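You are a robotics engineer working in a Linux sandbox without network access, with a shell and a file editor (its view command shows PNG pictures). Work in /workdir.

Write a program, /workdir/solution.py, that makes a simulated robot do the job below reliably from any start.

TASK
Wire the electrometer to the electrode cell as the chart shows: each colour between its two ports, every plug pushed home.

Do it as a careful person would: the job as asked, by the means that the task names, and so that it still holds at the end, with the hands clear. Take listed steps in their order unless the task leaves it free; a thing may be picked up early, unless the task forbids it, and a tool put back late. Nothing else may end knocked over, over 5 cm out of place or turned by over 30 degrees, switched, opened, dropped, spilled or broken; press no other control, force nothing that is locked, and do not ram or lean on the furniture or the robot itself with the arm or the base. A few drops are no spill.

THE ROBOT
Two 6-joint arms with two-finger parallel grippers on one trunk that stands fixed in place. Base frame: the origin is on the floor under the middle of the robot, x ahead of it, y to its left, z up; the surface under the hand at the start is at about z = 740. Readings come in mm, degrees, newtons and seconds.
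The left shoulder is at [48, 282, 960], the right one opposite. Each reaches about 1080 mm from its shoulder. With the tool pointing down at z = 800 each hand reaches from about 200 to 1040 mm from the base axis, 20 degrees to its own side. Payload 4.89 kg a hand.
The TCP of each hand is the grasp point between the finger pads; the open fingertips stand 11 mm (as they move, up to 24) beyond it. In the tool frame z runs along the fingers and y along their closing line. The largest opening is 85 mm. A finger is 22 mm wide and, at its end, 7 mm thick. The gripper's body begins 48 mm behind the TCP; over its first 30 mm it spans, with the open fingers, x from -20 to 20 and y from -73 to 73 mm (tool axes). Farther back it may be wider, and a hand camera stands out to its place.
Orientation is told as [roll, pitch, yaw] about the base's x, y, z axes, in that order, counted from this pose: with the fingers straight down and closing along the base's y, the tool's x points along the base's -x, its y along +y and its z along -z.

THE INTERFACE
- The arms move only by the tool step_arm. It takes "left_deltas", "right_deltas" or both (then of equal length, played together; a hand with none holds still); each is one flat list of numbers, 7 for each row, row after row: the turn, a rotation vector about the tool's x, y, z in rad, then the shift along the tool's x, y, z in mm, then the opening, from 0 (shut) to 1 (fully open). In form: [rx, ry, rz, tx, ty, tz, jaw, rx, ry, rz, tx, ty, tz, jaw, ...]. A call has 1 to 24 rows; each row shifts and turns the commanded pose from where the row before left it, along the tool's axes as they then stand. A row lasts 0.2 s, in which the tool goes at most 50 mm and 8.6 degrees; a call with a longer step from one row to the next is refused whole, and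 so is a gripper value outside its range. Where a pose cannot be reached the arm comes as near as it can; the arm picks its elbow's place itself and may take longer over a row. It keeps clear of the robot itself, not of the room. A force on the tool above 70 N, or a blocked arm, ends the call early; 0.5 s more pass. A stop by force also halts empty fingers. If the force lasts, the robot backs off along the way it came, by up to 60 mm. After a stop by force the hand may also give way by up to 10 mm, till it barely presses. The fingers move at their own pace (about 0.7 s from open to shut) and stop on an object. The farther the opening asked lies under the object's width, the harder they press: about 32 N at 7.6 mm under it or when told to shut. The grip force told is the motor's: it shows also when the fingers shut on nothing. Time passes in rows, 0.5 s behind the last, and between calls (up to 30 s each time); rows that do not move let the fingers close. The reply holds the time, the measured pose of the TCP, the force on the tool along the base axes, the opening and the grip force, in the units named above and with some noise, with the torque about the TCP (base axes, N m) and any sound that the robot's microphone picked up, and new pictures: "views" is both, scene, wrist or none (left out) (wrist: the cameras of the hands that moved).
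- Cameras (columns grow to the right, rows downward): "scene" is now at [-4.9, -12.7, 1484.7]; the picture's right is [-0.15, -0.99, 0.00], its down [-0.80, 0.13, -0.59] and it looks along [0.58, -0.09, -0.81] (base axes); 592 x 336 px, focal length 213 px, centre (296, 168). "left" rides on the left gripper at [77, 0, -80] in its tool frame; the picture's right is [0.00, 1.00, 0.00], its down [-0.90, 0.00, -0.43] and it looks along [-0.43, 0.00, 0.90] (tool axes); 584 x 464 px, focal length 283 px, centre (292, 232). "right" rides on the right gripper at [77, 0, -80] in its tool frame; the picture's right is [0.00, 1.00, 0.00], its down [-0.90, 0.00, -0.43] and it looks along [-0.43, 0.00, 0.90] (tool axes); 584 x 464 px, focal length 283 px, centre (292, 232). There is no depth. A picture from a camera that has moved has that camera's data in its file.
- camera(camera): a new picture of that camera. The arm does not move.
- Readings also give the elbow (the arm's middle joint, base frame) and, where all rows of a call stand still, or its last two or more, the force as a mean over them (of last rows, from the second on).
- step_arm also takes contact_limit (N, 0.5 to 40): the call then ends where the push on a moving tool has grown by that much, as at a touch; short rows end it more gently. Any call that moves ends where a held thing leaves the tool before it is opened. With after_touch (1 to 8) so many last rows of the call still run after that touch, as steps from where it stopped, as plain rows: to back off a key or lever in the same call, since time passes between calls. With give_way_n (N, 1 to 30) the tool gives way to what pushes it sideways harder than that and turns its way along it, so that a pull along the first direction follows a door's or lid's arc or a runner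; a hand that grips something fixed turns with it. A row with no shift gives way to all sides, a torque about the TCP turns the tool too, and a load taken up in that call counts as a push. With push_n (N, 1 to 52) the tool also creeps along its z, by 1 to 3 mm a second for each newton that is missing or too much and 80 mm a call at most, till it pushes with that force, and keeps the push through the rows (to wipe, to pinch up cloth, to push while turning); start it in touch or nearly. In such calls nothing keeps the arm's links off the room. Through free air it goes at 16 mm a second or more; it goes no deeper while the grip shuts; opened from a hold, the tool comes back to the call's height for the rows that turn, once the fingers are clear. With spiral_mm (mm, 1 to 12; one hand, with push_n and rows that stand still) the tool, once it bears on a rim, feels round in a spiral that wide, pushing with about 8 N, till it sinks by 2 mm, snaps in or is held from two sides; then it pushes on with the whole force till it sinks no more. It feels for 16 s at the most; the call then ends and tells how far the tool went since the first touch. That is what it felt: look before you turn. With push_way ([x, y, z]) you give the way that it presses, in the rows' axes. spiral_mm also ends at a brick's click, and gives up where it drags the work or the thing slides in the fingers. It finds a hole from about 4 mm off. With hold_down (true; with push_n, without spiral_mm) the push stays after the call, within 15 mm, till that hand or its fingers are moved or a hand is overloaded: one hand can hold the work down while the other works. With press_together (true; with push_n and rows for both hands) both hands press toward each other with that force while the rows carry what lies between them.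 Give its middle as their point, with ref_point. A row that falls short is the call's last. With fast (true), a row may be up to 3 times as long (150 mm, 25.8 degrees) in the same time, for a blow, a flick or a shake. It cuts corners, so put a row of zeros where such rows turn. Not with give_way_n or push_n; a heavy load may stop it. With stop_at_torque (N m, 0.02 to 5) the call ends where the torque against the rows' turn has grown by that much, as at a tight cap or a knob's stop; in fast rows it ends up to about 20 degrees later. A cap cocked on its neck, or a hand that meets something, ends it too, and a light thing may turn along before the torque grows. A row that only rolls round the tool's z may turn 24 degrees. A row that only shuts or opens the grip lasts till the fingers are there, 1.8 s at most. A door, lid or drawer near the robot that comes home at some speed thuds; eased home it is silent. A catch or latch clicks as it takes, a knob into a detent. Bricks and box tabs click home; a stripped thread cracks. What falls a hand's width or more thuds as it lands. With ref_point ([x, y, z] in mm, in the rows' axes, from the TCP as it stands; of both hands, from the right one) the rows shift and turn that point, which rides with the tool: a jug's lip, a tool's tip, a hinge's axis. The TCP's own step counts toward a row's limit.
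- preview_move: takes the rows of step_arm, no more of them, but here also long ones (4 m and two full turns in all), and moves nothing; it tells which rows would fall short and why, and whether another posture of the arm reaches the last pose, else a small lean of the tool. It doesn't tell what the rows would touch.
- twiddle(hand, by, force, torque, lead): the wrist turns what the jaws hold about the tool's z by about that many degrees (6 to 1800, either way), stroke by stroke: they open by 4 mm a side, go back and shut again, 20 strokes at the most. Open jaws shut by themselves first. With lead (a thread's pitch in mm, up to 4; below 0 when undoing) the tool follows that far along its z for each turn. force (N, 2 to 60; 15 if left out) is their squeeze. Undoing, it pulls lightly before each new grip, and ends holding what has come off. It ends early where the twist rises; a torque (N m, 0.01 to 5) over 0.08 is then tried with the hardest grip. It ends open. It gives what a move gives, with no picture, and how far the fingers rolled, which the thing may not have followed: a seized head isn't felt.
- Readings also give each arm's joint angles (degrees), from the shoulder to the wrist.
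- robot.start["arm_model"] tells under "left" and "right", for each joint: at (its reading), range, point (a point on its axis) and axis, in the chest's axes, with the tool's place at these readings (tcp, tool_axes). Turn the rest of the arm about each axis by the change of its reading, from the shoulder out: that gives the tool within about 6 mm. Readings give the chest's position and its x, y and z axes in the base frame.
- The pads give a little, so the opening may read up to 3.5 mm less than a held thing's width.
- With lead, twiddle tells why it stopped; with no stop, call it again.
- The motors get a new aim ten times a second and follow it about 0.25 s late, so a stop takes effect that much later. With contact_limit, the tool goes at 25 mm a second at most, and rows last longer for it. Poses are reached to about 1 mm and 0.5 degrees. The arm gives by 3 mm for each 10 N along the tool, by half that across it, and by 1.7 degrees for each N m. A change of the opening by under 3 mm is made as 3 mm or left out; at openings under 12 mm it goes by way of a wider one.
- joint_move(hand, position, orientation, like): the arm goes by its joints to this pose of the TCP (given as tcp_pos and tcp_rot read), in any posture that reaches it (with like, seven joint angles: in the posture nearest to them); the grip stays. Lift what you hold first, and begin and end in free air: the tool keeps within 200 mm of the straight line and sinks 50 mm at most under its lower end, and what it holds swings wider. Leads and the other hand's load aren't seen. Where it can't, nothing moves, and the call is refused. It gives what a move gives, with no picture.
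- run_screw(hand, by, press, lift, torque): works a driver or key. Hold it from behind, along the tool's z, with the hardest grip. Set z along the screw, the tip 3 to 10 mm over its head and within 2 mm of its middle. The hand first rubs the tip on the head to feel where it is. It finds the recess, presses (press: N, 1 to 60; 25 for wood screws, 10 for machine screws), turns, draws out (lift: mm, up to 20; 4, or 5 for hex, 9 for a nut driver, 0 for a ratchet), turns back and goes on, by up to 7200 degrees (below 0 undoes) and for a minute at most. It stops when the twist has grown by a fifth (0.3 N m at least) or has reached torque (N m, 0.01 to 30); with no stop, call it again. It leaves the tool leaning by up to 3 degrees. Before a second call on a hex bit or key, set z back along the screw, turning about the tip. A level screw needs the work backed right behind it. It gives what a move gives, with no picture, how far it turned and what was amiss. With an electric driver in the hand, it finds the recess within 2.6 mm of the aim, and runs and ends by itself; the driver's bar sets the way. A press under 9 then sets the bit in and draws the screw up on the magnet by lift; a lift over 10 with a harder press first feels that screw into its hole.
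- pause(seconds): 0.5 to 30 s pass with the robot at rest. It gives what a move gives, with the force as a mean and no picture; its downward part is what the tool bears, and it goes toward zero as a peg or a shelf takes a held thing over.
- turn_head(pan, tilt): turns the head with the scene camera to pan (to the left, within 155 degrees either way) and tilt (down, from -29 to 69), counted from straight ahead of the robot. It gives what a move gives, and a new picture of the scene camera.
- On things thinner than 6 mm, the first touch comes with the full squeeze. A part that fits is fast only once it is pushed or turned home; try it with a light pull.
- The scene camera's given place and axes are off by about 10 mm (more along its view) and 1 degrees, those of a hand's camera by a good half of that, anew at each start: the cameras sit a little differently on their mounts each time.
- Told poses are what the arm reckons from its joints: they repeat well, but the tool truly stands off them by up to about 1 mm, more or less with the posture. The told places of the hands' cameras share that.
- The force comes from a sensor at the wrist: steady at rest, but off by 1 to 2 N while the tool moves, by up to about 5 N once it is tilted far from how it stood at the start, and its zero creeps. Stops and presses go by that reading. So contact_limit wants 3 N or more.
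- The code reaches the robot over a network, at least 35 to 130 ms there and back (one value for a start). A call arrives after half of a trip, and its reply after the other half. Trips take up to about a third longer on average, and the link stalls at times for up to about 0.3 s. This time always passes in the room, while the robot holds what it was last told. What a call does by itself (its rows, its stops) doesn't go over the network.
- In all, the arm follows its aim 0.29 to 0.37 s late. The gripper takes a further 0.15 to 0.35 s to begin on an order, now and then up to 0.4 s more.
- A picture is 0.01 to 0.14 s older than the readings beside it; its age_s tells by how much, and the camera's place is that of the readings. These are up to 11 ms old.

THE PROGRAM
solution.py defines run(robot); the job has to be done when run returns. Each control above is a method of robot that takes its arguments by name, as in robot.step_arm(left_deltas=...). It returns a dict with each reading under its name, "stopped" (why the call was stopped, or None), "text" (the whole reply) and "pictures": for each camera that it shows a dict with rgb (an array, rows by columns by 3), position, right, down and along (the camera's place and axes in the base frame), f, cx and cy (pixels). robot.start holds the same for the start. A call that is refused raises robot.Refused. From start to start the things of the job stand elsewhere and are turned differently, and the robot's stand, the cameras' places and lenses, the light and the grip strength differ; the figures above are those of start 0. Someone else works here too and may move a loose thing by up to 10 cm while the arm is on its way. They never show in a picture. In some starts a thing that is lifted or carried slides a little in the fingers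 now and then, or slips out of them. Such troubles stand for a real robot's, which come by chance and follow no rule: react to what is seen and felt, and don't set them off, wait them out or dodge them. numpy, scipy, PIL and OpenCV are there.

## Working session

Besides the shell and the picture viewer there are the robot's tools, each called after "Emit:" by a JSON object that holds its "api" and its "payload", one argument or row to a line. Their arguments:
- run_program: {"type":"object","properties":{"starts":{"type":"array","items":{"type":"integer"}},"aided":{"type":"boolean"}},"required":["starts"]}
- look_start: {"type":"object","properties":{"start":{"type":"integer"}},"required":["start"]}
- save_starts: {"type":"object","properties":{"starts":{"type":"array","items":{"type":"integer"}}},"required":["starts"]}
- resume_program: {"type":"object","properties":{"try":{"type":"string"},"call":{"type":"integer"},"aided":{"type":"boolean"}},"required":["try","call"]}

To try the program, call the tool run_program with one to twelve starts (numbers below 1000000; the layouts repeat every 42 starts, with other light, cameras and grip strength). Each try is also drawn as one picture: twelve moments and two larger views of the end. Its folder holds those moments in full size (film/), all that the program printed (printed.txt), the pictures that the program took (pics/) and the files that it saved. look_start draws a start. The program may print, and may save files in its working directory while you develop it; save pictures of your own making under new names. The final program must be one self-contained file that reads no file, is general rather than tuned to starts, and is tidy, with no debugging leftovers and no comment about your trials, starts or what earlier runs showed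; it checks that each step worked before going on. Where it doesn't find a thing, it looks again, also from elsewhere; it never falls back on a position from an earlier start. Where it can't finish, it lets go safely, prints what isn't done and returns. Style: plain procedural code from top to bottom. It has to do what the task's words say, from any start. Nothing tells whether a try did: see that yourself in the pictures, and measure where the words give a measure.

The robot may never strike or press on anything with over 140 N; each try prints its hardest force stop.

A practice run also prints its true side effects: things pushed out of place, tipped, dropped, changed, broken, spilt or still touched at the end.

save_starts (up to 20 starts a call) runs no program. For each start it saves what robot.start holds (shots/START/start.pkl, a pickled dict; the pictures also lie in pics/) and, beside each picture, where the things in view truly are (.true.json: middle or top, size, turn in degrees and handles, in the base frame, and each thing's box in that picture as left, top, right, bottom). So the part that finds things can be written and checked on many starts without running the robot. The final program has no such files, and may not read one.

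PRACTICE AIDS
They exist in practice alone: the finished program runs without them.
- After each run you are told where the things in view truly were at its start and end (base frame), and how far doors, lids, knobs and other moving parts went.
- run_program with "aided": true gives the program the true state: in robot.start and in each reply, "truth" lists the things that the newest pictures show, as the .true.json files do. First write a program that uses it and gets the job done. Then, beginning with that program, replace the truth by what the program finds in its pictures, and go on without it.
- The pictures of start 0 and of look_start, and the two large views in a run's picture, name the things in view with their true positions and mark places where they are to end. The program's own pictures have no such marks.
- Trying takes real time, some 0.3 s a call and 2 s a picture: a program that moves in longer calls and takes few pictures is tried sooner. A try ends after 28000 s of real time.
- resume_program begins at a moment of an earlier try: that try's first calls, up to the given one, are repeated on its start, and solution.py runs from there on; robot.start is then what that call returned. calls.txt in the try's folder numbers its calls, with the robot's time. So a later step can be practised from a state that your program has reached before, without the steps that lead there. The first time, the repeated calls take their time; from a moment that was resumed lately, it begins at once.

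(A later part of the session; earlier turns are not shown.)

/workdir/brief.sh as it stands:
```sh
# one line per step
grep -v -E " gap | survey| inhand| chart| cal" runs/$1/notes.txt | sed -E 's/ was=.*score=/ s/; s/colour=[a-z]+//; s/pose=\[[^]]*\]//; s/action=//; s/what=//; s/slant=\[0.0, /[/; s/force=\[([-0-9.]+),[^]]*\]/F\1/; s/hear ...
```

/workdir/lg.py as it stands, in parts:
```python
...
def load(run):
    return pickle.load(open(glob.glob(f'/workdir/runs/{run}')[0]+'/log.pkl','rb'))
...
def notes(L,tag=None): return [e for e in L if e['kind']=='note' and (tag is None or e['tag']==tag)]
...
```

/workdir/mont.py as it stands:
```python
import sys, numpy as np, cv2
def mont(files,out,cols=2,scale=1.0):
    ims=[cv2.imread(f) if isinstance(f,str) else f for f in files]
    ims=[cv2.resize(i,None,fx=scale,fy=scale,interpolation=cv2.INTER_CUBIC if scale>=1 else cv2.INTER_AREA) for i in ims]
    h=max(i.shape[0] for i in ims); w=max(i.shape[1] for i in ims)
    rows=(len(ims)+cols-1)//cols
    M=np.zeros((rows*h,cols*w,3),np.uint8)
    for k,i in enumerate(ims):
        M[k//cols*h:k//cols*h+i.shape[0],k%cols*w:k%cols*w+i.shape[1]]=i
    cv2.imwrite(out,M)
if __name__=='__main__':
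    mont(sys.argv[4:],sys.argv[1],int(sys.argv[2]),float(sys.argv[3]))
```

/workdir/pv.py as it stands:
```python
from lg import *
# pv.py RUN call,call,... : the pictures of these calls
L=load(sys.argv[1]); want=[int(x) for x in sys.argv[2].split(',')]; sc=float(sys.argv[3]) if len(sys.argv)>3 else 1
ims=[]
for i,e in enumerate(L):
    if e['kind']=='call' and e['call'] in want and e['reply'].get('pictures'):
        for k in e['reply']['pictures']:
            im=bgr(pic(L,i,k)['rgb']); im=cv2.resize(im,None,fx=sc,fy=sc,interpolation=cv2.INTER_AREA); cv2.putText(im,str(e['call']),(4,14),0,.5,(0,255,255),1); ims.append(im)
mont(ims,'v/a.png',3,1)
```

View /workdir/v/a.png

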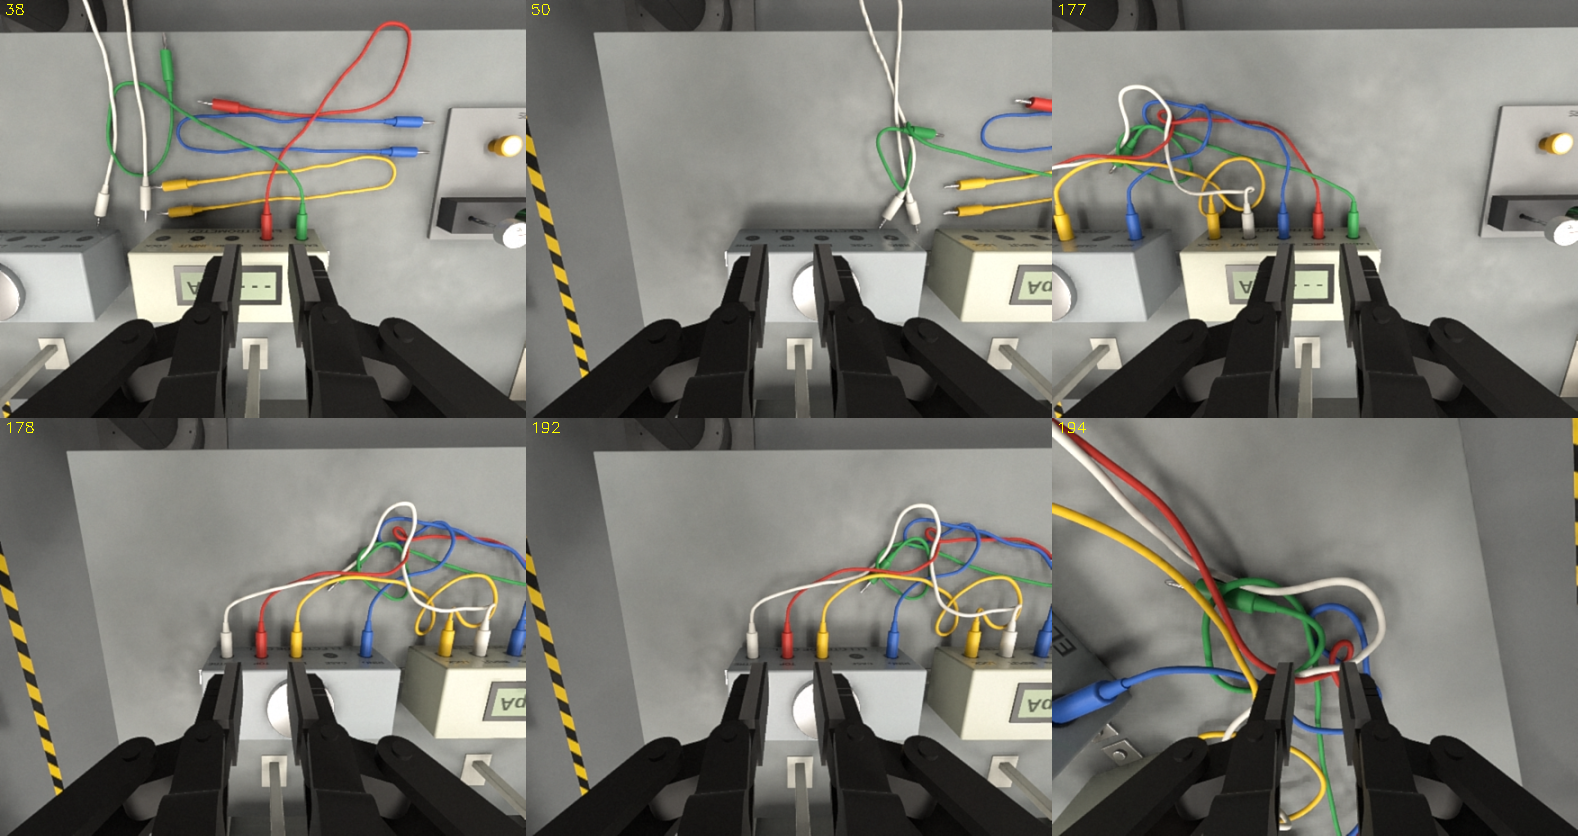

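```bash
cd /workdir && python3 - <<'E'
from lg import *
L=load('022_start55')
for n in notes(L,'step'):
    if 50<n['call']<180:
        print(n['call'],n['steps'][0][:60],'|',[(p.round().tolist()[:2],round(y),round(sc,2)) for c,p,y,sc in n['loose'] if c=='green'],[x[:70] for x in n['steps'] if 'green' in x][:2])
E
sh brief.sh 022_start28 200 | sed -n 4,8p; python3 pv.py 022_start55 63,84,85,98,107,140 0.9
```

```text
51 (30.82 move_plug (blue@[-139, 351]/88 grip(c1 t8 r0 l0) 2)) | [([-126.0, -18.0], 83, np.float64(0.86))] ['(56.40 pull_cord (green [-126.5, -17.8, 6.5] grip(c5 t0 r0 l-0) 35))']
64 (18.74 move_plug (red@[-167, 63]/-95 grip(c1 t8 r0 l0) 8)) | [([-126.0, -17.0], 83, np.float64(0.86))] ['(56.40 pull_cord (green [-126.2, -17.3, 6.5] grip(c5 t0 r0 l-0) 35))', '(113.23 move_plug (green@[-126, -17]/83 grip(c71 t8 r0 l0) 6))']
77 (36.82 move_plug (white@[-24, -8]/21 grip(c17 t0 r-20 l0) No | [([-126.0, -18.0], 86, np.float64(0.91))] ['(56.40 pull_cord (green [-126.0, -17.7, 6.5] grip(c5 t0 r0 l-0) 35))', '(113.38 move_plug (green@[-126, -18]/86 grip(c71 t8 r0 l0) 6))']
85 (17.32 move_plug (white@[-40, -3]/2 grip(c1 t8 r0 l0) 9)) | [([-142.0, -0.0], 60, np.float64(0.87))] ['(51.40 move_plug (green@[-142, 0]/60 grip(c15 t0 r0 l4) None))', '(97.15 move_plug (green@[-142, 0]/60 grip(c71 t8 r0 l0) 6))']
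98 (38.92 move_plug (blue@[-103, 349]/88 grip(c9 t0 r0 l4) None | [([-104.0, -72.0], -56, np.float64(0.72))] ['(87.97 pull_cord (green [-103.5, -71.6, 6.5] grip(c43 t0 r0 l-0) 35))', '(89.54 move_plug (green@[-104, -72]/-56 grip(c71 t8 r0 l0) 6))']
107 (35.14 move_plug (blue@[-139, 285]/89 grip(c1 t8 r0 l0) 5)) | [([-103.0, -71.0], -56, np.float64(0.72))] ['(87.85 pull_cord (green [-103.4, -71.3, 6.5] grip(c43 t0 r0 l-0) 35))', '(89.42 move_plug (green@[-103, -71]/-56 grip(c71 t8 r0 l0) 6))']
120 (42.66 move_plug (yellow@[-26, 66]/-84 grip(c23 t0 r25 l0) N | [([-103.0, -71.0], -56, np.float64(0.72))] ['(87.44 pull_cord (green [-102.9, -71.4, 6.5] grip(c43 t0 r0 l-0) 35))', '(89.01 move_plug (green@[-103, -71]/-56 grip(c71 t8 r0 l0) 6))']
128 (13.57 move_plug (yellow@[-71, 29]/-57 grip(c1 t8 r0 l0) 7)) | [([-102.0, -71.0], -56, np.float64(0.74))] ['(86.99 pull_cord (green [-102.4, -70.7, 6.5] grip(c43 t0 r0 l-0) 35))', '(88.58 move_plug (green@[-102, -71]/-56 grip(c71 t8 r0 l0) 6))']
141 (30.71 move_plug (yellow@[-163, 204]/-167 grip(c12 t8 r0 l0) | [([-112.0, -64.0], 126, np.float64(0.56))] ['(148.37 move_plug (green@[-112, -64]/126 grip(c112 t0 r0 l4) None))', '(165.69 move_plug (green@[-112, -64]/126 grip(c141 t0 r-5 l0) 6))']
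157 (45.40 move_plug (white@[-133, -169]/2 grip(c9 t0 r0 l4) Non | [] ['(141.80 pull_cord (green [-92.5, 104.2, 2.0] grip(c72 t0 r0 l-0) 100))']
165 (24.41 move_plug (white@[-133, -210]/-9 grip(c1 t8 r0 l0) 3) | [] ['(141.80 pull_cord (green [-91.6, 103.6, 2.0] grip(c72 t0 r0 l-0) 100))']
178 (145.40 pull_cord (green [-86.1, -73.8, 2.0] grip(c75 t0 r0  | [] ['(145.40 pull_cord (green [-86.1, -73.8, 2.0] grip(c75 t0 r0 l-0) 100))']
41 t164 move_plug c20 (red@[-71, 4]/21 grip(c1 t8 r0 l0) None) | hover s0.88 | grip c0 cv4.71 | lay spot=[-110.0, 30.0, 6.5] turn=20.98 |
49 t214 move_plug c29 (blue@[-4, 345]/66 grip(c9 t0 r0 l4) None) | hover s0.94 | grip c9 cv2.20 | lay spot=[-150.0, 225.0, 6.5] turn=65.58 |
57 t268 move_plug c7 (blue@[12, 316]/59 grip(c1 t0 r0 l0) 5) | shed pull=[-1.0, -1.1, 4.9] slack=[-70.0, 204.2, 171.3, 48.2, 0.0, 0.0] | hover s0.94 | grip c1 cv6.20 | press F-4.3 | press F-3.7 | push
74 t346 move_plug c30 (yellow@[-40, 167]/-96 grip(c10 t0 r15 l0) None) | hover s0.98 | grip c10 cv3.11 | lay spot=[-140.0, 240.0, 6.5] turn=-54.00 |
82 t399 move_plug c17 (yellow@[-78, 171]/-93 grip(c1 t8 r0 l0) 4) | hover s0.97 | grip c0 cv4.71 | press F-1.5 | press F-5.3 | push gap=-1.20 F-9.3 (snap) | push gap=-2.30 F-15.6 (snap) | push gap=-2.
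```

View /workdir/v/a.png

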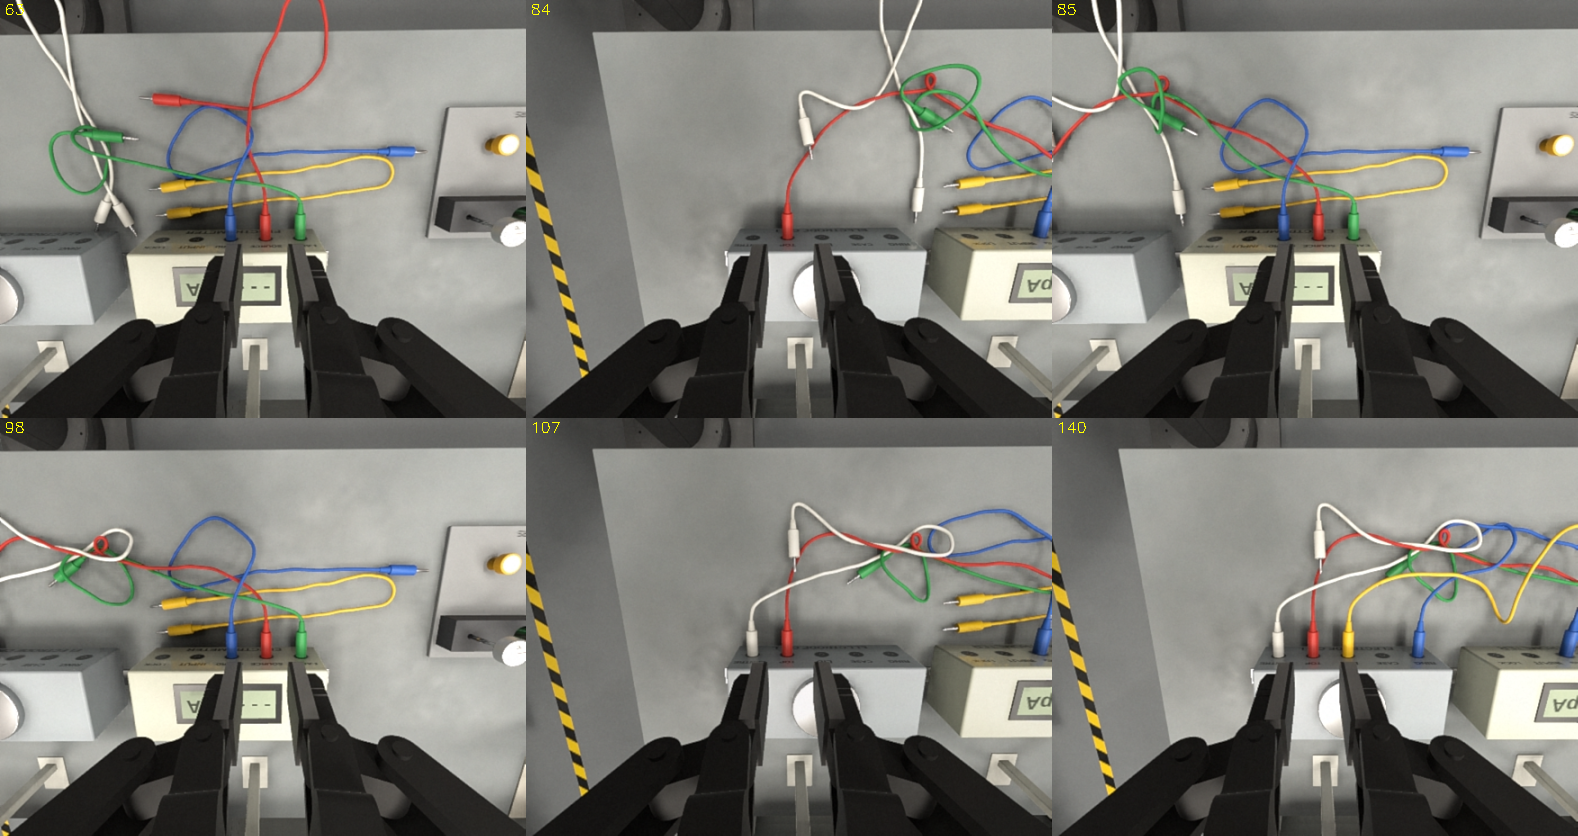

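```bash
cd /workdir && wc -l src/*.py && cat build.sh && cat src/a_head.py src/b_geom.py
```

```text
   69 src/a_head.py
  308 src/b_geom.py
  132 src/c_find.py
   83 src/d_chart.py
  216 src/e_see.py
  220 src/f_plan.py
  286 src/g_act.py
   47 src/harness.py
   54 src/z_run.py
 1415 total
cd /workdir; cat src/[a-g]_*.py src/z_run.py src/harness.py > solution.py; python3 -c "import ast;ast.parse(open('/workdir/solution.py').read())"
"""Wire the electrometer to the electrode cell as the chart shows.

One hand does the job.  It finds the two rows of ports, calibrates its camera on them, reads
the chart and the port labels, and then takes the plugs one by one from the bench to their ports.

Places are given in the bench frame, in mm: the origin is on the bench top, midway between the
two boxes and in the plane of their front panels; x points into the boxes, y to the left, z up.
A pose of the hand is (x, y, z, yaw, tilt, roll); at tilt > 0 the fingers point forward.
"""
from itertools import combinations, permutations, product
from types import SimpleNamespace

import cv2
import numpy as np
from scipy.ndimage import map_coordinates
from scipy.optimize import least_squares
from scipy.spatial import ConvexHull
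from scipy.spatial.transform import Rotation

# The equipment.
PITCH = 43.0
PORT_Y = np.array([side * 135.0 - k * PITCH for side in (1, -1) for k in range(-2, 3)])
PORT_Z = 38.0
PORT_RADIUS = 9.0
PLUG_RADIUS = 6.5
BODY_END = 16.0  # lengths along a plug count from the middle of its body
RELIEF_END = -28.0
PIN_END = 34.0
PIN_LENGTH = PIN_END - BODY_END
CORD_RADIUS = 2.0
CORD_LENGTH = 520.0
HOME_GAP = 2.0  # a plug that has snapped in and seems to stand out by no more than this is home
CREEP = 0.9  # a plug that comes out by more than this afterwards is pushed again
GAP_BIAS = 1.5  # how much deeper than it is a plug in a port seems from above
COLOURS = ("red", "green", "blue", "yellow", "white")
HUES = {"red": (2, 0.98), "green": (132, 0.52), "blue": (-138, 0.74), "yellow": (48, 0.88)}  # hue and strength
LABEL_RISE = 22.0
CHART_PLACE = np.array([207.0, 0.0, 232.0])  # where to look for the chart, which stands behind the boxes
CHART_DOWN = np.array([-0.196, 0.0, -0.981])
CHART_ROW = 43.3
CHART_LINE = 159.0
WORD_OFFSET = 67.0  # from the end of a line on the chart to the middle of its word
BOX_END = 243.0
BENCH_EDGE = -240.0
MAP_CORNER = np.array([-270.0, -420.0])
MAP_SIZE = (890, 330)

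# The robot.
BENCH_HEIGHT = 740.0
FULL_OPENING = 85.0
GRIP_OPENING = 21.0
SQUEEZE = 5.0  # the opening asked for a plug: a full grip on it, and none on a cord should it slip out
SNAG = 12.0  # the pull, in N, at which a cord counts as caught
TRAVEL_HEIGHT = 95.0
CARRY_HEIGHT = 62.0
HOVER = 42.0
STANDOFF = 8.0  # from the tip of a carried plug to its port
ROUNDS = 80
SEARCH = [(0, 0), (0, 4.5), (0, -4.5), (0, 9), (0, -9), (4, 0), (-4, 0)]  # where to feel for a port, aside and up
FINGERTIP = 23.5  # how far the nearly shut fingers stand beyond the TCP
TOOL_DOWN = np.diag([-1.0, 1.0, -1.0])
JOINTS = [0, 1, 3, 4, 5, 6]
X, Y, Z = np.eye(3)


class Stuck(Exception):
    """The job cannot be carried on."""


# ---------------------------------------------------------------- geometry and motion

def heading(yaw):
    return np.array([np.cos(np.radians(yaw)), np.sin(np.radians(yaw)), 0.0])


def wrap(angle):
    return (angle + 180.0) % 360.0 - 180.0


def spin(yaw):
    return Rotation.from_euler("z", yaw, degrees=True).as_matrix()


def tool_axes(yaw, tilt, roll):
    return Rotation.from_euler("xyz", [roll, -tilt, yaw], degrees=True).as_matrix() @ TOOL_DOWN


def to_base(s, pose):
    return s.origin + spin(s.yaw) @ np.array(pose[:3], float), spin(s.yaw) @ tool_axes(*pose[3:])


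def told_pose(reply, hand):
    roll, pitch, yaw = reply[hand + "_tcp_rot"]
    return np.array(reply[hand + "_tcp_pos"], float), tool_axes(yaw, -pitch, roll)


def hand_place(s):
    """The measured place and axes of the tool in the bench frame."""
    place, axes = told_pose(s.reply, s.hand)
    return spin(-s.yaw) @ (place - s.origin), spin(-s.yaw) @ axes


def hand_pose(s):
    place, axes = hand_place(s)
    roll, pitch, yaw = Rotation.from_matrix(axes @ TOOL_DOWN).as_euler("xyz", degrees=True)
    return np.r_[place, s.pose[3] + wrap(yaw - s.pose[3]), -pitch, roll]


def hand_force(s):
    return spin(-s.yaw) @ np.array(s.reply[s.hand + "_wrist_force"], float)


def grip_width(s):
    return s.reply[s.hand + "_grip_width"]


def take_hand(s, hand):
    """Make this hand the one that the moves are for."""
    s.hand = hand
    s.aim = told_pose(s.reply, hand)
    s.opening = min(grip_width(s), FULL_OPENING)
    s.pose = np.zeros(6)
    s.pose = hand_pose(s)


def set_frame(s, shift, turn):
    """Move the bench frame by a shift and a turn given in its present axes."""
    s.origin = s.origin + spin(s.yaw) @ shift
    s.yaw += turn
    s.pose = np.r_[spin(-turn) @ (s.pose[:3] - shift), s.pose[3] - turn, s.pose[4:]]


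def move(s, *poses, opening=None, pace=45.0, rest=0, look=False, touching=False, trim=0.4, **options):
    """Go through the poses at pace mm a row, then stand still for rest rows.

    Returns whether the hand went all the way.  With look, s.view is a new picture.  Unless the hand
    is touching, the share trim of the arm's drift is made up for in the next move.
    """
    if opening is not None:
        s.opening = opening
    path = []
    for pose in poses:
        way = np.array(pose, float) - s.pose
        count = int(max(1, np.ceil(np.linalg.norm(way[:3]) / pace), np.ceil(np.linalg.norm(way[3:]) / 7.5)))
        path += [s.pose + way * (k + 1) / count for k in range(count)]
        s.pose = path[-1]
    path += [s.pose] * rest
    for first in range(0, len(path), 24):
        rows = []
        for pose in path[first:first + 24]:
            place, axes = to_base(s, pose)
            rows += [*Rotation.from_matrix(s.aim[1].T @ axes).as_rotvec(), *(s.aim[1].T @ (place - s.aim[0])),
                     s.opening / FULL_OPENING]
            s.aim = place, axes
        if look and first + 24 >= len(path):
            options["views"] = "wrist"
        s.reply = s.robot.step_arm(**{s.hand + "_deltas": [float(v) for v in rows]}, **options)
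        s.heard += [line for line in s.reply["text"].splitlines() if line.startswith("heard")]
        if any("rip" in sound.replace(",", " ").split() for sound in s.heard[-1:]):
            s.heard = []
            raise Stuck("a cord has torn")
        cut_short = s.reply["stopped"] or "out of reach" in s.reply["text"]
        if cut_short:
            break
    place, axes = told_pose(s.reply, s.hand)
    miss = place - s.aim[0]
    twist = Rotation.from_matrix(s.aim[1].T @ axes).as_rotvec()
    arrived = not cut_short and (touching or (np.linalg.norm(miss) < 4 and np.linalg.norm(twist) < 0.03))
    if not arrived:
        s.aim = place, axes
        s.pose = hand_pose(s)
    elif not touching:
        miss, twist = np.clip(miss, -2, 2), np.clip(twist, -0.01, 0.01)
        s.aim = s.aim[0] + trim * miss, s.aim[1] @ Rotation.from_rotvec(trim * twist).as_matrix()
    if look:
        pictures = s.reply.get("pictures") or {}
        if s.hand not in pictures:
            pictures = s.robot.camera(camera=s.hand)["pictures"]
        s.picture = pictures[s.hand]
        s.view = make_view(s, s.picture, s.mount)
        s.view.hidden = finger_mask(s, s.view)
    return arrived


def solve_arm(s, pose, angles):
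    """Joint angles that give the pose, beginning from these, and how far they miss it."""
    model = s.robot.start["arm_model"][s.hand]
    place, axes = to_base(s, pose)
    place = place - s.robot.start["chest position"]
    angles = np.array(angles, float)
    for _ in range(40):
        turned, shifted, hinges, pivots = np.eye(3), np.zeros(3), [], []
        for joint, change in zip(JOINTS, np.radians(angles - model["at"])[JOINTS]):
            axis, point = np.array(model["axis"][joint]), np.array(model["point"][joint])
            hinges.append(turned @ axis)
            pivots.append(turned @ point + shifted)
            step = cv2.Rodrigues(axis * change)[0]
            shifted = shifted + turned @ (point - step @ point)
            turned = turned @ step
        tcp = turned @ model["tcp"] + shifted
        twist = Rotation.from_matrix(axes @ np.array(model["tool_axes"]) @ turned.T).as_rotvec()
        error = np.r_[place - tcp, 200 * twist]
        if np.linalg.norm(error) < 0.5:
            break
        jacobian = np.r_[np.cross(hinges, tcp - np.array(pivots)).T, 200 * np.array(hinges).T]
        change = np.linalg.solve(jacobian.T @ jacobian + 100 * np.eye(6), jacobian.T @ error)
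        angles[JOINTS] += np.degrees(change * min(1.0, 0.4 / np.abs(change).max()))
    return angles, np.linalg.norm(error)


def within_reach(s, pose):
    """The pose with its yaw counted the way that the wrist can turn, or None if out of reach."""
    model = s.robot.start["arm_model"][s.hand]
    angles, _ = solve_arm(s, [*pose[:3], 0.0, 0.0, 0.0], model["at"])
    sense = np.sign(model["axis"][6][2])
    wrist = wrap(angles[6] + sense * pose[3])
    pose = np.r_[pose[:3], sense * (wrist - angles[6]), pose[4:]]
    angles[6] = wrist
    angles, miss = solve_arm(s, pose, angles)
    low, high = np.array(model["range"])[JOINTS].T
    inside = np.all((angles[JOINTS] > low + 2) & (angles[JOINTS] < high - 2))
    return pose if miss < 1 and inside and 12 < angles[3] < 158 and angles[1] > -42 else None


def nearest_reachable(s, pose):
    """The pose, made more upright and brought toward the middle of the bench if the arm needs that."""
    for share, pull in product((1.0, 0.6, 0.0), (0.0, 0.15, 0.3, 0.5)):
        trial = np.array(pose, float)
        trial[4:] *= share
        trial[:2] += pull * (np.array([-60.0, 0.0]) - trial[:2])
        trial = within_reach(s, trial)
        if trial is not None:
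            return trial
    return np.array(pose, float)


def drawn_back(pose, distance):
    """The pose moved back along the fingers."""
    return np.r_[pose[:3] - distance * tool_axes(*pose[3:])[:, 2], pose[3:]]


def ahead(pose, distance):
    """The pose moved toward the panels."""
    return np.r_[pose[0] + distance, pose[1:]]


def rise_clear(s):
    """The poses that take the hand up and out of the leads."""
    return [drawn_back(s.pose, TRAVEL_HEIGHT - s.pose[2])] if s.pose[2] < TRAVEL_HEIGHT - 5 else []


def shed_cord(s, twist):
    """Slacken a cord that hangs on the open hand, and twist the hand so that it springs off."""
    pull = hand_force(s)
    slack = s.pose[:3] + 70 * pull / max(np.linalg.norm(pull), 1.0)
    slack = np.r_[min(slack[0], -70), slack[1], max(slack[2], 65), s.pose[3], 0, 0]
    note(s, "shed", pull=pull, slack=slack)
    move(s, np.r_[slack[:2], max(s.pose[2], slack[2]), slack[3:]], slack, contact_limit=SNAG)
    for turn in (twist, -twist):
        move(s, nearest_reachable(s, slack + (0, 0, 0, turn, 0, 0)), contact_limit=SNAG)


def look_from(s, pose, opening=None, wary=False):
    """A picture from this pose or one near it; the hand first rises clear of the leads.

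    A wary hand goes slowly, and feels for cords that hang on it.
    """
    guard, detour = {"contact_limit": SNAG} if wary else {}, []
    for twist in (40, -70, 100, -40, 70, -100):
        if move(s, *rise_clear(s), *detour, nearest_reachable(s, pose), opening=opening, rest=1, look=True, **guard):
            break
        if "force" in (s.reply["stopped"] or ""):
            shed_cord(s, twist)
        elif not s.reply["stopped"]:
            if detour:
                break
            detour = [[-70, -60, 190, 0, 0, 0]]
    else:
        raise Stuck("a cord hangs on the hand")
    return s.view


# ---------------------------------------------------------------- pictures

def make_view(s, picture, mount=np.zeros(6)):
    """A picture with its camera in the bench frame; mount corrects the camera's place and turn."""
    axes = spin(-s.yaw) @ np.column_stack([picture["right"], picture["down"], picture["along"]])
    return SimpleNamespace(rgb=np.asarray(picture["rgb"], np.float32), f=picture["f"],
                           centre=np.array([picture["cx"], picture["cy"]]) - 0.5,
                           eye=spin(-s.yaw) @ (picture["position"] - s.origin) + axes @ mount[:3],
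                           axes=axes @ cv2.Rodrigues(mount[3:])[0])


def project(view, points):
    local = (points - view.eye) @ view.axes
    return view.centre + view.f * local[..., :2] / np.maximum(local[..., 2:], 1e-3)


def hand_size(back, opening):
    """Half the depth and half the width of the hand, so far back from its fingertips."""
    return (np.interp(back, [0, 38, 42, 68, 72, 105, 110], [11, 11, 15, 15, 20, 20, 45]),
            opening / 2 + np.interp(back, [0, 7, 30, 45, 55, 68, 90], [7, 14, 16, 33, 37, 44, 55]))


def finger_mask(s, view):
    """The pixels of a fresh picture that the hand hides."""
    place, axes = hand_place(s)
    mask = np.zeros(view.rgb.shape[:2], np.uint8)
    for side, backs in product((1, -1), ((-0.5, 7, 30), (30, 45, 55), (55, 68, 90))):
        corners = []
        for back in backs:
            depth, width = hand_size(back, grip_width(s))
            inner = grip_width(s) / 2 - 0.5 if back < 60 else 0.0
            corners += [(x, side * y, FINGERTIP - back) for x in (-depth - 1, depth + 1) for y in (inner, width + 1.5)]
        cv2.fillConvexPoly(mask, cv2.convexHull(np.int32(project(view, place + np.array(corners) @ axes.T))), 1)
    return mask > 0


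def plane_map(view, corner, across, down):
    """The homography from the pixels of a plane, spanned by two steps from a corner, to the picture."""
    lens = np.array([[view.f, 0, view.centre[0]], [0, view.f, view.centre[1]], [0, 0, 1]])
    return lens @ view.axes.T @ np.column_stack([across, down, corner - view.eye])


def flatten(view, image, corner, across, down, size, outside=0):
    """The image as it falls on a plane, size = (columns, rows) steps large."""
    return cv2.warpPerspective(image, plane_map(view, np.asarray(corner, float), across, down), size,
                               flags=cv2.INTER_LINEAR | cv2.WARP_INVERSE_MAP, borderValue=(outside,) * 4)


def blur(image, sigma):
    return cv2.GaussianBlur(image, (0, 0), sigma)


def shifted(image, columns, rows):
    """The image's values so many columns and rows away from each pixel."""
    return cv2.warpAffine(image, np.array([[1.0, 0, columns], [0, 1.0, rows]]), image.shape[::-1],
                          flags=cv2.INTER_NEAREST | cv2.WARP_INVERSE_MAP)


def peaks(score, spacing, least):
    """Rows and columns of the local maxima, the highest first."""
    rows, columns = np.nonzero((score == cv2.dilate(score, np.ones((spacing, spacing)))) & (score > least))
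    order = np.argsort(-score[rows, columns])
    return list(zip(rows[order], columns[order]))


def find_discs(view, corner, across, down, size, radius):
    """The middles of the dark discs of this radius (in steps) on a plane."""
    grey = flatten(view, view.rgb.mean(axis=2), corner, across, down, size)
    level = np.log(blur(grey, 1.0) + 8)
    slope_v, slope_u = np.gradient(level)
    strength = np.hypot(slope_u, slope_v) + 0.025
    v, u = np.mgrid[-int(radius) - 5:int(radius) + 6, -int(radius) - 5:int(radius) + 6]
    ring = np.exp(-(np.hypot(u, v) - radius) ** 2 / 4.5)
    ring /= ring.sum() * np.maximum(np.hypot(u, v), 1)
    score = cv2.filter2D(slope_u / strength, -1, ring * u) + cv2.filter2D(slope_v / strength, -1, ring * v)
    angles = np.linspace(0, 2 * np.pi, 64, endpoint=False)[:, None]
    terms = np.hstack([np.cos(angles), np.sin(angles), angles ** 0, np.cos(2 * angles), np.sin(2 * angles)])
    found = []
    for row, column in peaks(score, int(2 * radius) | 1, 0.25)[:24]:
        middle, rim = np.array([column, row], float), radius
        for _ in range(3):
            radii = rim + np.linspace(-4, 4, 33)
            rays = map_coordinates(level, [middle[1] + np.sin(angles) * radii, middle[0] + np.cos(angles) * radii], order=1)
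            rise = np.clip(np.gradient(rays, axis=1), 0, None) ** 3 + 1e-12
            edge = (rise * radii).sum(axis=1) / rise.sum(axis=1)
            weight = np.ones(len(edge))
            for _ in range(4):
                fit = np.linalg.lstsq(terms * weight[:, None], edge * weight, rcond=None)[0]
                weight = 1 / np.sqrt(1 + ((terms @ fit - edge) / 0.4) ** 2)
            middle, rim = middle + fit[:2], fit[2]
        if np.percentile(np.abs(terms @ fit - edge), 85) < 1.0 and abs(rim / radius - 1) < 0.2:
            found.append(corner + middle[0] * across + middle[1] * down)
    return np.array(found).reshape(-1, 3)
```

```bash
cd /workdir && cat src/f_plan.py src/z_run.py
```

```text
# ---------------------------------------------------------------- planning

def fixed_obstacles():
    """Points on the boxes, on the cell's lid and knob, and on the apparatus to the left."""
    def block(xs, ys, zs):
        return np.array(list(product(xs, ys, zs)), float)

    fronts = np.r_[np.arange(-BOX_END, -26, 8), np.arange(27, BOX_END + 1, 8)]
    return np.vstack([block([0], fronts, [15, 35, 55, 68, 78]), block([20, 45, 70], fronts[::2], [78]),
                      block([10, 45], np.arange(-165, -100, 15), [90]), block([30, 50], [-145, -125], [106]),
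                      block(np.arange(-150, 40, 10), [403], [8, 20]), block(np.arange(-150, 40, 15), [432], [45, 75]),
                      block(np.arange(-70, 40, 15), [408], np.arange(40, 260, 25))])


OBSTACLES = fixed_obstacles()


def obstacles_near(s, place, but=None):
    """Points on all that the hand must not touch near a place, apart from one plug."""
    lengths, widths = np.arange(-24.0, 17, 8), [-PLUG_RADIUS, 0, PLUG_RADIUS]
    parts = [along_plug(seat(s, port), 0, np.arange(-48.0, 17, 8), widths) for port in s.gaps]
    parts += [along_plug(plug.place, plug.yaw, lengths, widths) for plug in s.loose if plug is not but]
    points = np.vstack([OBSTACLES] + [part.reshape(-1, 3) + rise * Z for part in parts for rise in (0, 4)])
    return points[np.linalg.norm((points - place)[:, :2], axis=1) < 160]


def clearance(pose, opening, points):
    """About how far the hand and its camera stay from these points."""
    x, y, z = ((points - pose[:3]) @ tool_axes(*pose[3:])).T
    back = FINGERTIP - z
    depth, width = hand_size(back, opening)
    hand = np.max([np.abs(x) - depth, 0.85 * (np.abs(y) - width), -back], axis=0)
    camera = np.max([np.abs(x - 65) - 40, np.abs(y) - 25, z + 60], axis=0)
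    return np.minimum(hand, camera).min(initial=50.0)


def make_grip(s, place, yaw, tilt, roll, radius, lift, points, spread=0.0):
    """A grip on a round thing lying at this place, with the fingertips lift above the bench; None if it collides.

    What lies within spread of the thing is taken with it.  The grip's cost tells how doubtful it is,
    its cover how far the fingertips reach past the thing's axis.
    """
    fingers = tool_axes(yaw, tilt, roll)[:, 2]
    tips = lift + 11 * abs(np.sin(np.radians(tilt))) + (radius + 7) * abs(np.sin(np.radians(roll)))
    cover = (tips - radius) / fingers[2]
    pose = np.r_[place + (cover - FINGERTIP) * fingers, yaw, tilt, roll]
    opening = GRIP_OPENING + 2 * (radius + spread - PLUG_RADIUS)
    room = clearance(pose, opening, points)
    if room < 0.5:
        return None
    widths = np.arange(radius + spread + 2.5, opening / 2 + 8, 1.5)
    footprints = along_plug(place, yaw, np.arange(-12.0, 13, 2), np.r_[-widths, widths])
    in_the_way = sample(s.clutter if lift < 2 * CORD_RADIUS else s.lumps, footprints).max()
    cost = 70 * np.clip(4 * in_the_way - 1, 0, 1) + 2 * max(0.0, 4 - room)
    for failed in s.failed:
        cost += 8 * (np.linalg.norm(pose[:3] - failed[:3]) < 20) + 25 * (np.abs(pose[:3] - failed[:3]).max() < 2.5)
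    return SimpleNamespace(pose=pose, opening=opening, cover=cover, cost=cost, lift=lift)


def foreign_colour(s, colour, points):
    return max(sample(tint, points).max() for name, tint in s.tints.items() if name != colour)


def plug_grips(s, plug):
    """The ways to take a plug by its body, the best first; a firm one will do for pushing it home."""
    points, grips = obstacles_near(s, plug.place, plug), []
    leans = [(8, 0, 0.3), (0, 0, 0.3), (0, 0, 4.3), (-12, 0, 0.0), (-22, 0, 0.0), (20, 0, 0.0)]
    leans += [(0, side * roll, 0.0) for roll in range(5, 30, 5) for side in (1, -1)]
    leans += [(tilt, roll, 0.0) for tilt in (-14, 14) for roll in (-14, 14)]
    for offset in (-6, -1, -11, 6, -16):
        place = plug.place + offset * heading(plug.yaw)
        crossed = foreign_colour(s, plug.colour, along_plug(place, plug.yaw, np.arange(-13.0, 14, 2), [-3, 3])) > 0.4
        for tilt, roll, lift in leans:
            grip = make_grip(s, place, plug.yaw, tilt, roll, PLUG_RADIUS, lift, points)
            if grip:
                grip.firm = grip.cover > 3 and tilt >= 0 and -12 < offset < (0 if tilt else -5)
                grip.cost += 70 * crossed + 0.5 * abs(offset + 6) + 3 * max(0.0, 5 - grip.cover) + abs(tilt - 8) / 8
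                grips.append(grip)
    return sorted(grips, key=lambda grip: grip.cost)


def cord_grips(s, colour, path):
    """The ways to take a cord that runs along this path, alone or with others.

    Each tells its length along the path and the yaw back to the start.
    """
    grips = []
    for step, (place, yaw) in list(enumerate(path))[2:60:2]:
        if place[0] < BENCH_EDGE + 8:
            continue
        points = obstacles_near(s, place)
        crossed = foreign_colour(s, colour, along_plug(place, yaw, np.arange(-12.0, 13, 2))) > 0.4
        for turn, (roll, spread) in product((180, 0), ((0, 0), (-8, 0), (8, 0), (0, 5), (0, 10), (0, 16))):
            grip = make_grip(s, place, yaw + turn, 0, roll, CORD_RADIUS, -0.5, points, spread)
            if grip:
                grip.length, grip.forward, grip.alone = 5.0 * (step + 1), wrap(yaw + 180), not (crossed or spread)
                grip.cost += 0.12 * grip.length + abs(roll) + (turn == 0) + spread + 25 * (not grip.alone)
                grips.append(grip)
    return grips


def first_reachable(s, grips):
    """The first grip that the arm can reach, with its pose turned as the wrist has to."""
    for grip, turn in product(grips[:120], (0, 7, -7)):
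        pose = within_reach(s, grip.pose + (0, 0, 0, turn, 0, 0))
        if pose is not None and within_reach(s, drawn_back(pose, HOVER)) is not None:
            grip.pose = pose
            return grip
    return None


def hindrance(s, port, plug):
    """The trouble that this plug would make in this port: hiding plugs near the panels, or crossing its own cord."""
    cost = abs(PORT_Y[port] - plug.place[1]) / 40
    for other in s.loose:
        if other is not plug:
            x, y, _ = other.place
            cost += np.interp(-x, [80, 110], [1, 0]) * np.interp(abs(y - PORT_Y[port]), [30, 70], [45, 0])
            other_is_left = (other.place - plug.place) @ heading(plug.yaw + 90) > 0
            cost += 10 * (other.colour == plug.colour and other_is_left == (PORT_Y[port] > 0))
    return cost


def urgency(s, plug):
    """Low for plugs to be taken soon: first those that could be swept off the bench, then those near the panels."""
    anchored = any(s.wiring[port] == plug.colour for port in s.gaps)
    outermost = max(-other.place[0] for other in s.loose if other.colour == plug.colour)
    if not anchored and outermost > 160:
        return np.interp(outermost, [160, 220], [-12, -22])
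    return np.interp(-plug.place[0], [30, 90, 110, 160, 200], [0, 6, 24, 24, 0]) - 8 * anchored


def jostling(s, colour, place, goals):
    """The trouble of taking a plug forward, since its stiff cord drives its twin on, toward a panel or off the bench."""
    cost = 0.0
    for twin in s.loose:
        if twin.colour == colour and np.linalg.norm(twin.place - place) > 8:
            on_the_brink = np.interp(-(twin.place + 60 * heading(twin.yaw))[0], [215, 245], [0, 1])
            shove = np.interp((goals - place) @ heading(twin.yaw), [20, 160], [on_the_brink, 1])
            cost = shove * np.interp(-twin.place[0], [75, 130, 175, 205], [70, 15, 15, 60])
    return cost


def free_spot(s, colour, place, yaws, least, handle=0.0):
    """A clear place, no nearer than least to this one, and one of the yaws for a plug held handle mm behind its middle."""
    crowding = blur(s.clutter + 3 * s.lumps, 4)
    spots = np.array(list(product(np.arange(-190.0, -95, 10), np.arange(-330.0, 340, 15), [PLUG_RADIUS])))
    distances = np.linalg.norm(spots - place, axis=1)
    costs = 0.4 * distances + 0.3 * np.abs(spots[:, 0] + 125) + 1000 * (distances < least)
    costs += 0.6 * jostling(s, colour, place, spots)
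    for port in s.gaps:
        costs += 1000 * (s.wiring[port] == colour) * (np.linalg.norm(spots - seat(s, port), axis=1) > CORD_LENGTH - 110)
    options = []
    for yaw in yaws:
        hands = spots - handle * heading(yaw)
        astray = np.linalg.norm(hands - hands.clip((BENCH_EDGE + 10, -380, 0), (-70, 350, 10)), axis=1)
        around = along_plug(np.zeros(3), yaw, np.arange(-40.0, 41, 10), [-20, -10, 0, 10, 20]).reshape(-1, 3)
        crowd = sample(crowding, spots[:, None] + around).mean(axis=1)
        options += zip(costs + 900 * crowd + 5 * astray + 0.2 * abs(yaw - yaws[0]), spots, [yaw] * len(spots))
    options.sort(key=lambda option: option[0])
    for _, spot, yaw in options[:30]:
        if within_reach(s, [*spot[:2], 25, yaw, 0, 0]) is not None:
            return spot, yaw
    return options[0][1:]


def overhangs(s, colour):
    """The places where a cord of this colour runs over the front edge."""
    edge = along_plug(np.array([BENCH_EDGE + 3, 0, CORD_RADIUS]), 90, np.arange(-400.0, 400))
    shown = np.float32(sample(blur(s.tints[colour], 1.2), edge))
    return [edge[row, 0] for row, _ in peaks(shown, 31, 0.35)[:3]]


def lost_cord(s, colour):
    """The cord of a plug that does not show, traced back from where it was last seen to where it may rise to a port."""
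    ends = [(plug.place, plug.yaw) for plug in s.loose if plug.colour == colour]
    ends += [(onto(min(s.charts, key=lambda c: abs(c.eye[1] - PORT_Y[port])), seat(s, port)), 0.0)
             for port in s.gaps if s.wiring[port] == colour]
    if ends:
        path = trace_cord(s, colour, ends[0][0] + RELIEF_END * heading(ends[0][1]), ends[0][1] + 180)
    else:
        _, _, _, (column, row) = cv2.minMaxLoc(blur(s.tints[colour], 2))
        start = np.r_[MAP_CORNER + (row, column), CORD_RADIUS]
        path = max((trace_cord(s, colour, start, yaw) for yaw in range(0, 360, 45)), key=len)
    return [(place, yaw + 180) for place, yaw in path[:22:-1]]


def cord_step(s, colour, end, path, cost, rise):
    """The step, if there is one, that moves the end of a lead by the cord along this path."""
    grip = first_reachable(s, sorted(cord_grips(s, colour, path), key=lambda grip: grip.cost))
    return [(cost + grip.cost, pull_cord, (colour, end, grip, rise))] if grip else []


def list_steps(s):
    """All that could be done next, as (cost, action, its arguments)."""
    steps = [(30 * s.pushes[port] - 50, push_again, (port,)) for port, gap in s.gaps.items()
             if gap > s.allowed[port] and s.pushes[port] < 7]
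    for plug in s.loose:
        ports = [port for port, colour in s.wiring.items() if colour == plug.colour and port not in s.gaps]
        grips, cost = plug_grips(s, plug), urgency(s, plug)
        firm, best = first_reachable(s, [grip for grip in grips if grip.firm]), first_reachable(s, grips)
        for port in ports if firm else []:
            trouble = hindrance(s, port, plug) + jostling(s, plug.colour, plug.place, s.ports[port]) + 8 * s.setbacks[port]
            steps.append((cost + firm.cost + trouble, move_plug, (plug, firm, port)))
        cost = max(cost, 0) + 20 * any(twin.colour == plug.colour and twin.place[0] > max(plug.place[0], -75) for twin in s.loose)
        if best and (plug.place[0] > -95 or not firm or firm.cost > best.cost + 15):
            steps.append((cost + best.cost + 20, move_plug, (plug, best, None)))
        if not best or best.cost > 15:
            path = trace_cord(s, plug.colour, plug.place + RELIEF_END * heading(plug.yaw), plug.yaw + 180)
            steps += cord_step(s, plug.colour, plug.place, path, cost + 35, 35)
    for colour in COLOURS:
        if sum(plug.colour == colour for plug in s.loose) + sum(s.wiring[port] == colour for port in s.gaps) < 2:
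            for edge in overhangs(s, colour):
                tries = sum(np.linalg.norm(edge - failed[:3]) < 40 for failed in s.failed)
                steps.append((10 + 25 * tries, fetch_up, (colour, edge)))
            path = lost_cord(s, colour)
            steps += cord_step(s, colour, path[0][0], path, 70, 100) if path else []
    return steps


# ---------------------------------------------------------------- the job

def open_ports(s):
    return [port for port in s.wiring if port not in s.gaps or s.gaps[port] > s.allowed[port]]


def wire_up(s):
    """Look, do the most promising step, and so on till every plug is seen to be home."""
    idle = 0
    for _ in range(ROUNDS):
        survey(s, aside=(0, 40, -40)[idle % 3])
        if not open_ports(s):
            return
        steps = list_steps(s)
        if min((step[0] for step in steps), default=np.inf) > 65:
            look_closer(s)
            steps = list_steps(s)
        idle = 0 if steps else idle + 1
        if idle > 3:
            break
        if steps:
            cost, action, arguments = min(steps, key=lambda step: step[0])
            note(s, "step", action=action.__name__, cost=cost, what=arguments, steps=steps)
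            action(s, *arguments)
    raise Stuck("no way was found to go on")


def hands_off(s):
    """Put down what the hand still holds, and raise it clear of the leads."""
    take_hand(s, s.hand)
    if 1.5 < grip_width(s) < 16 and s.pose[0] < -PIN_END - 8:
        move(s, np.r_[s.pose[:2], FINGERTIP, s.pose[3:]], opening=SQUEEZE, pace=6, contact_limit=5)
    let_go(s)
    move(s, drawn_back(s.pose, max(0.0, 2 * TRAVEL_HEIGHT - s.pose[2])), contact_limit=SNAG)


def run(robot):
    s = SimpleNamespace(robot=robot, reply=robot.start, hand=None, mount=np.zeros(6), heard=[], wiring={}, gaps={},
                        loose=[], failed=[], setbacks=[0] * len(PORT_Y), allowed={}, pushes={})
    try:
        find_bench(s)
        calibrate(s)
        note(s, "cal")
        read_chart(s)
        wire_up(s)
    except (Stuck, robot.Refused) as trouble:
        left = [f"the {s.wiring[port]} plug for port {port + 1} from the left" for port in sorted(open_ports(s))]
        print(f"Not done, because {trouble}. Not home: {', '.join(left) or 'all plugs'}.")
        if s.hand:
            hands_off(s)
    else:
        print("All ten plugs are home.")
```

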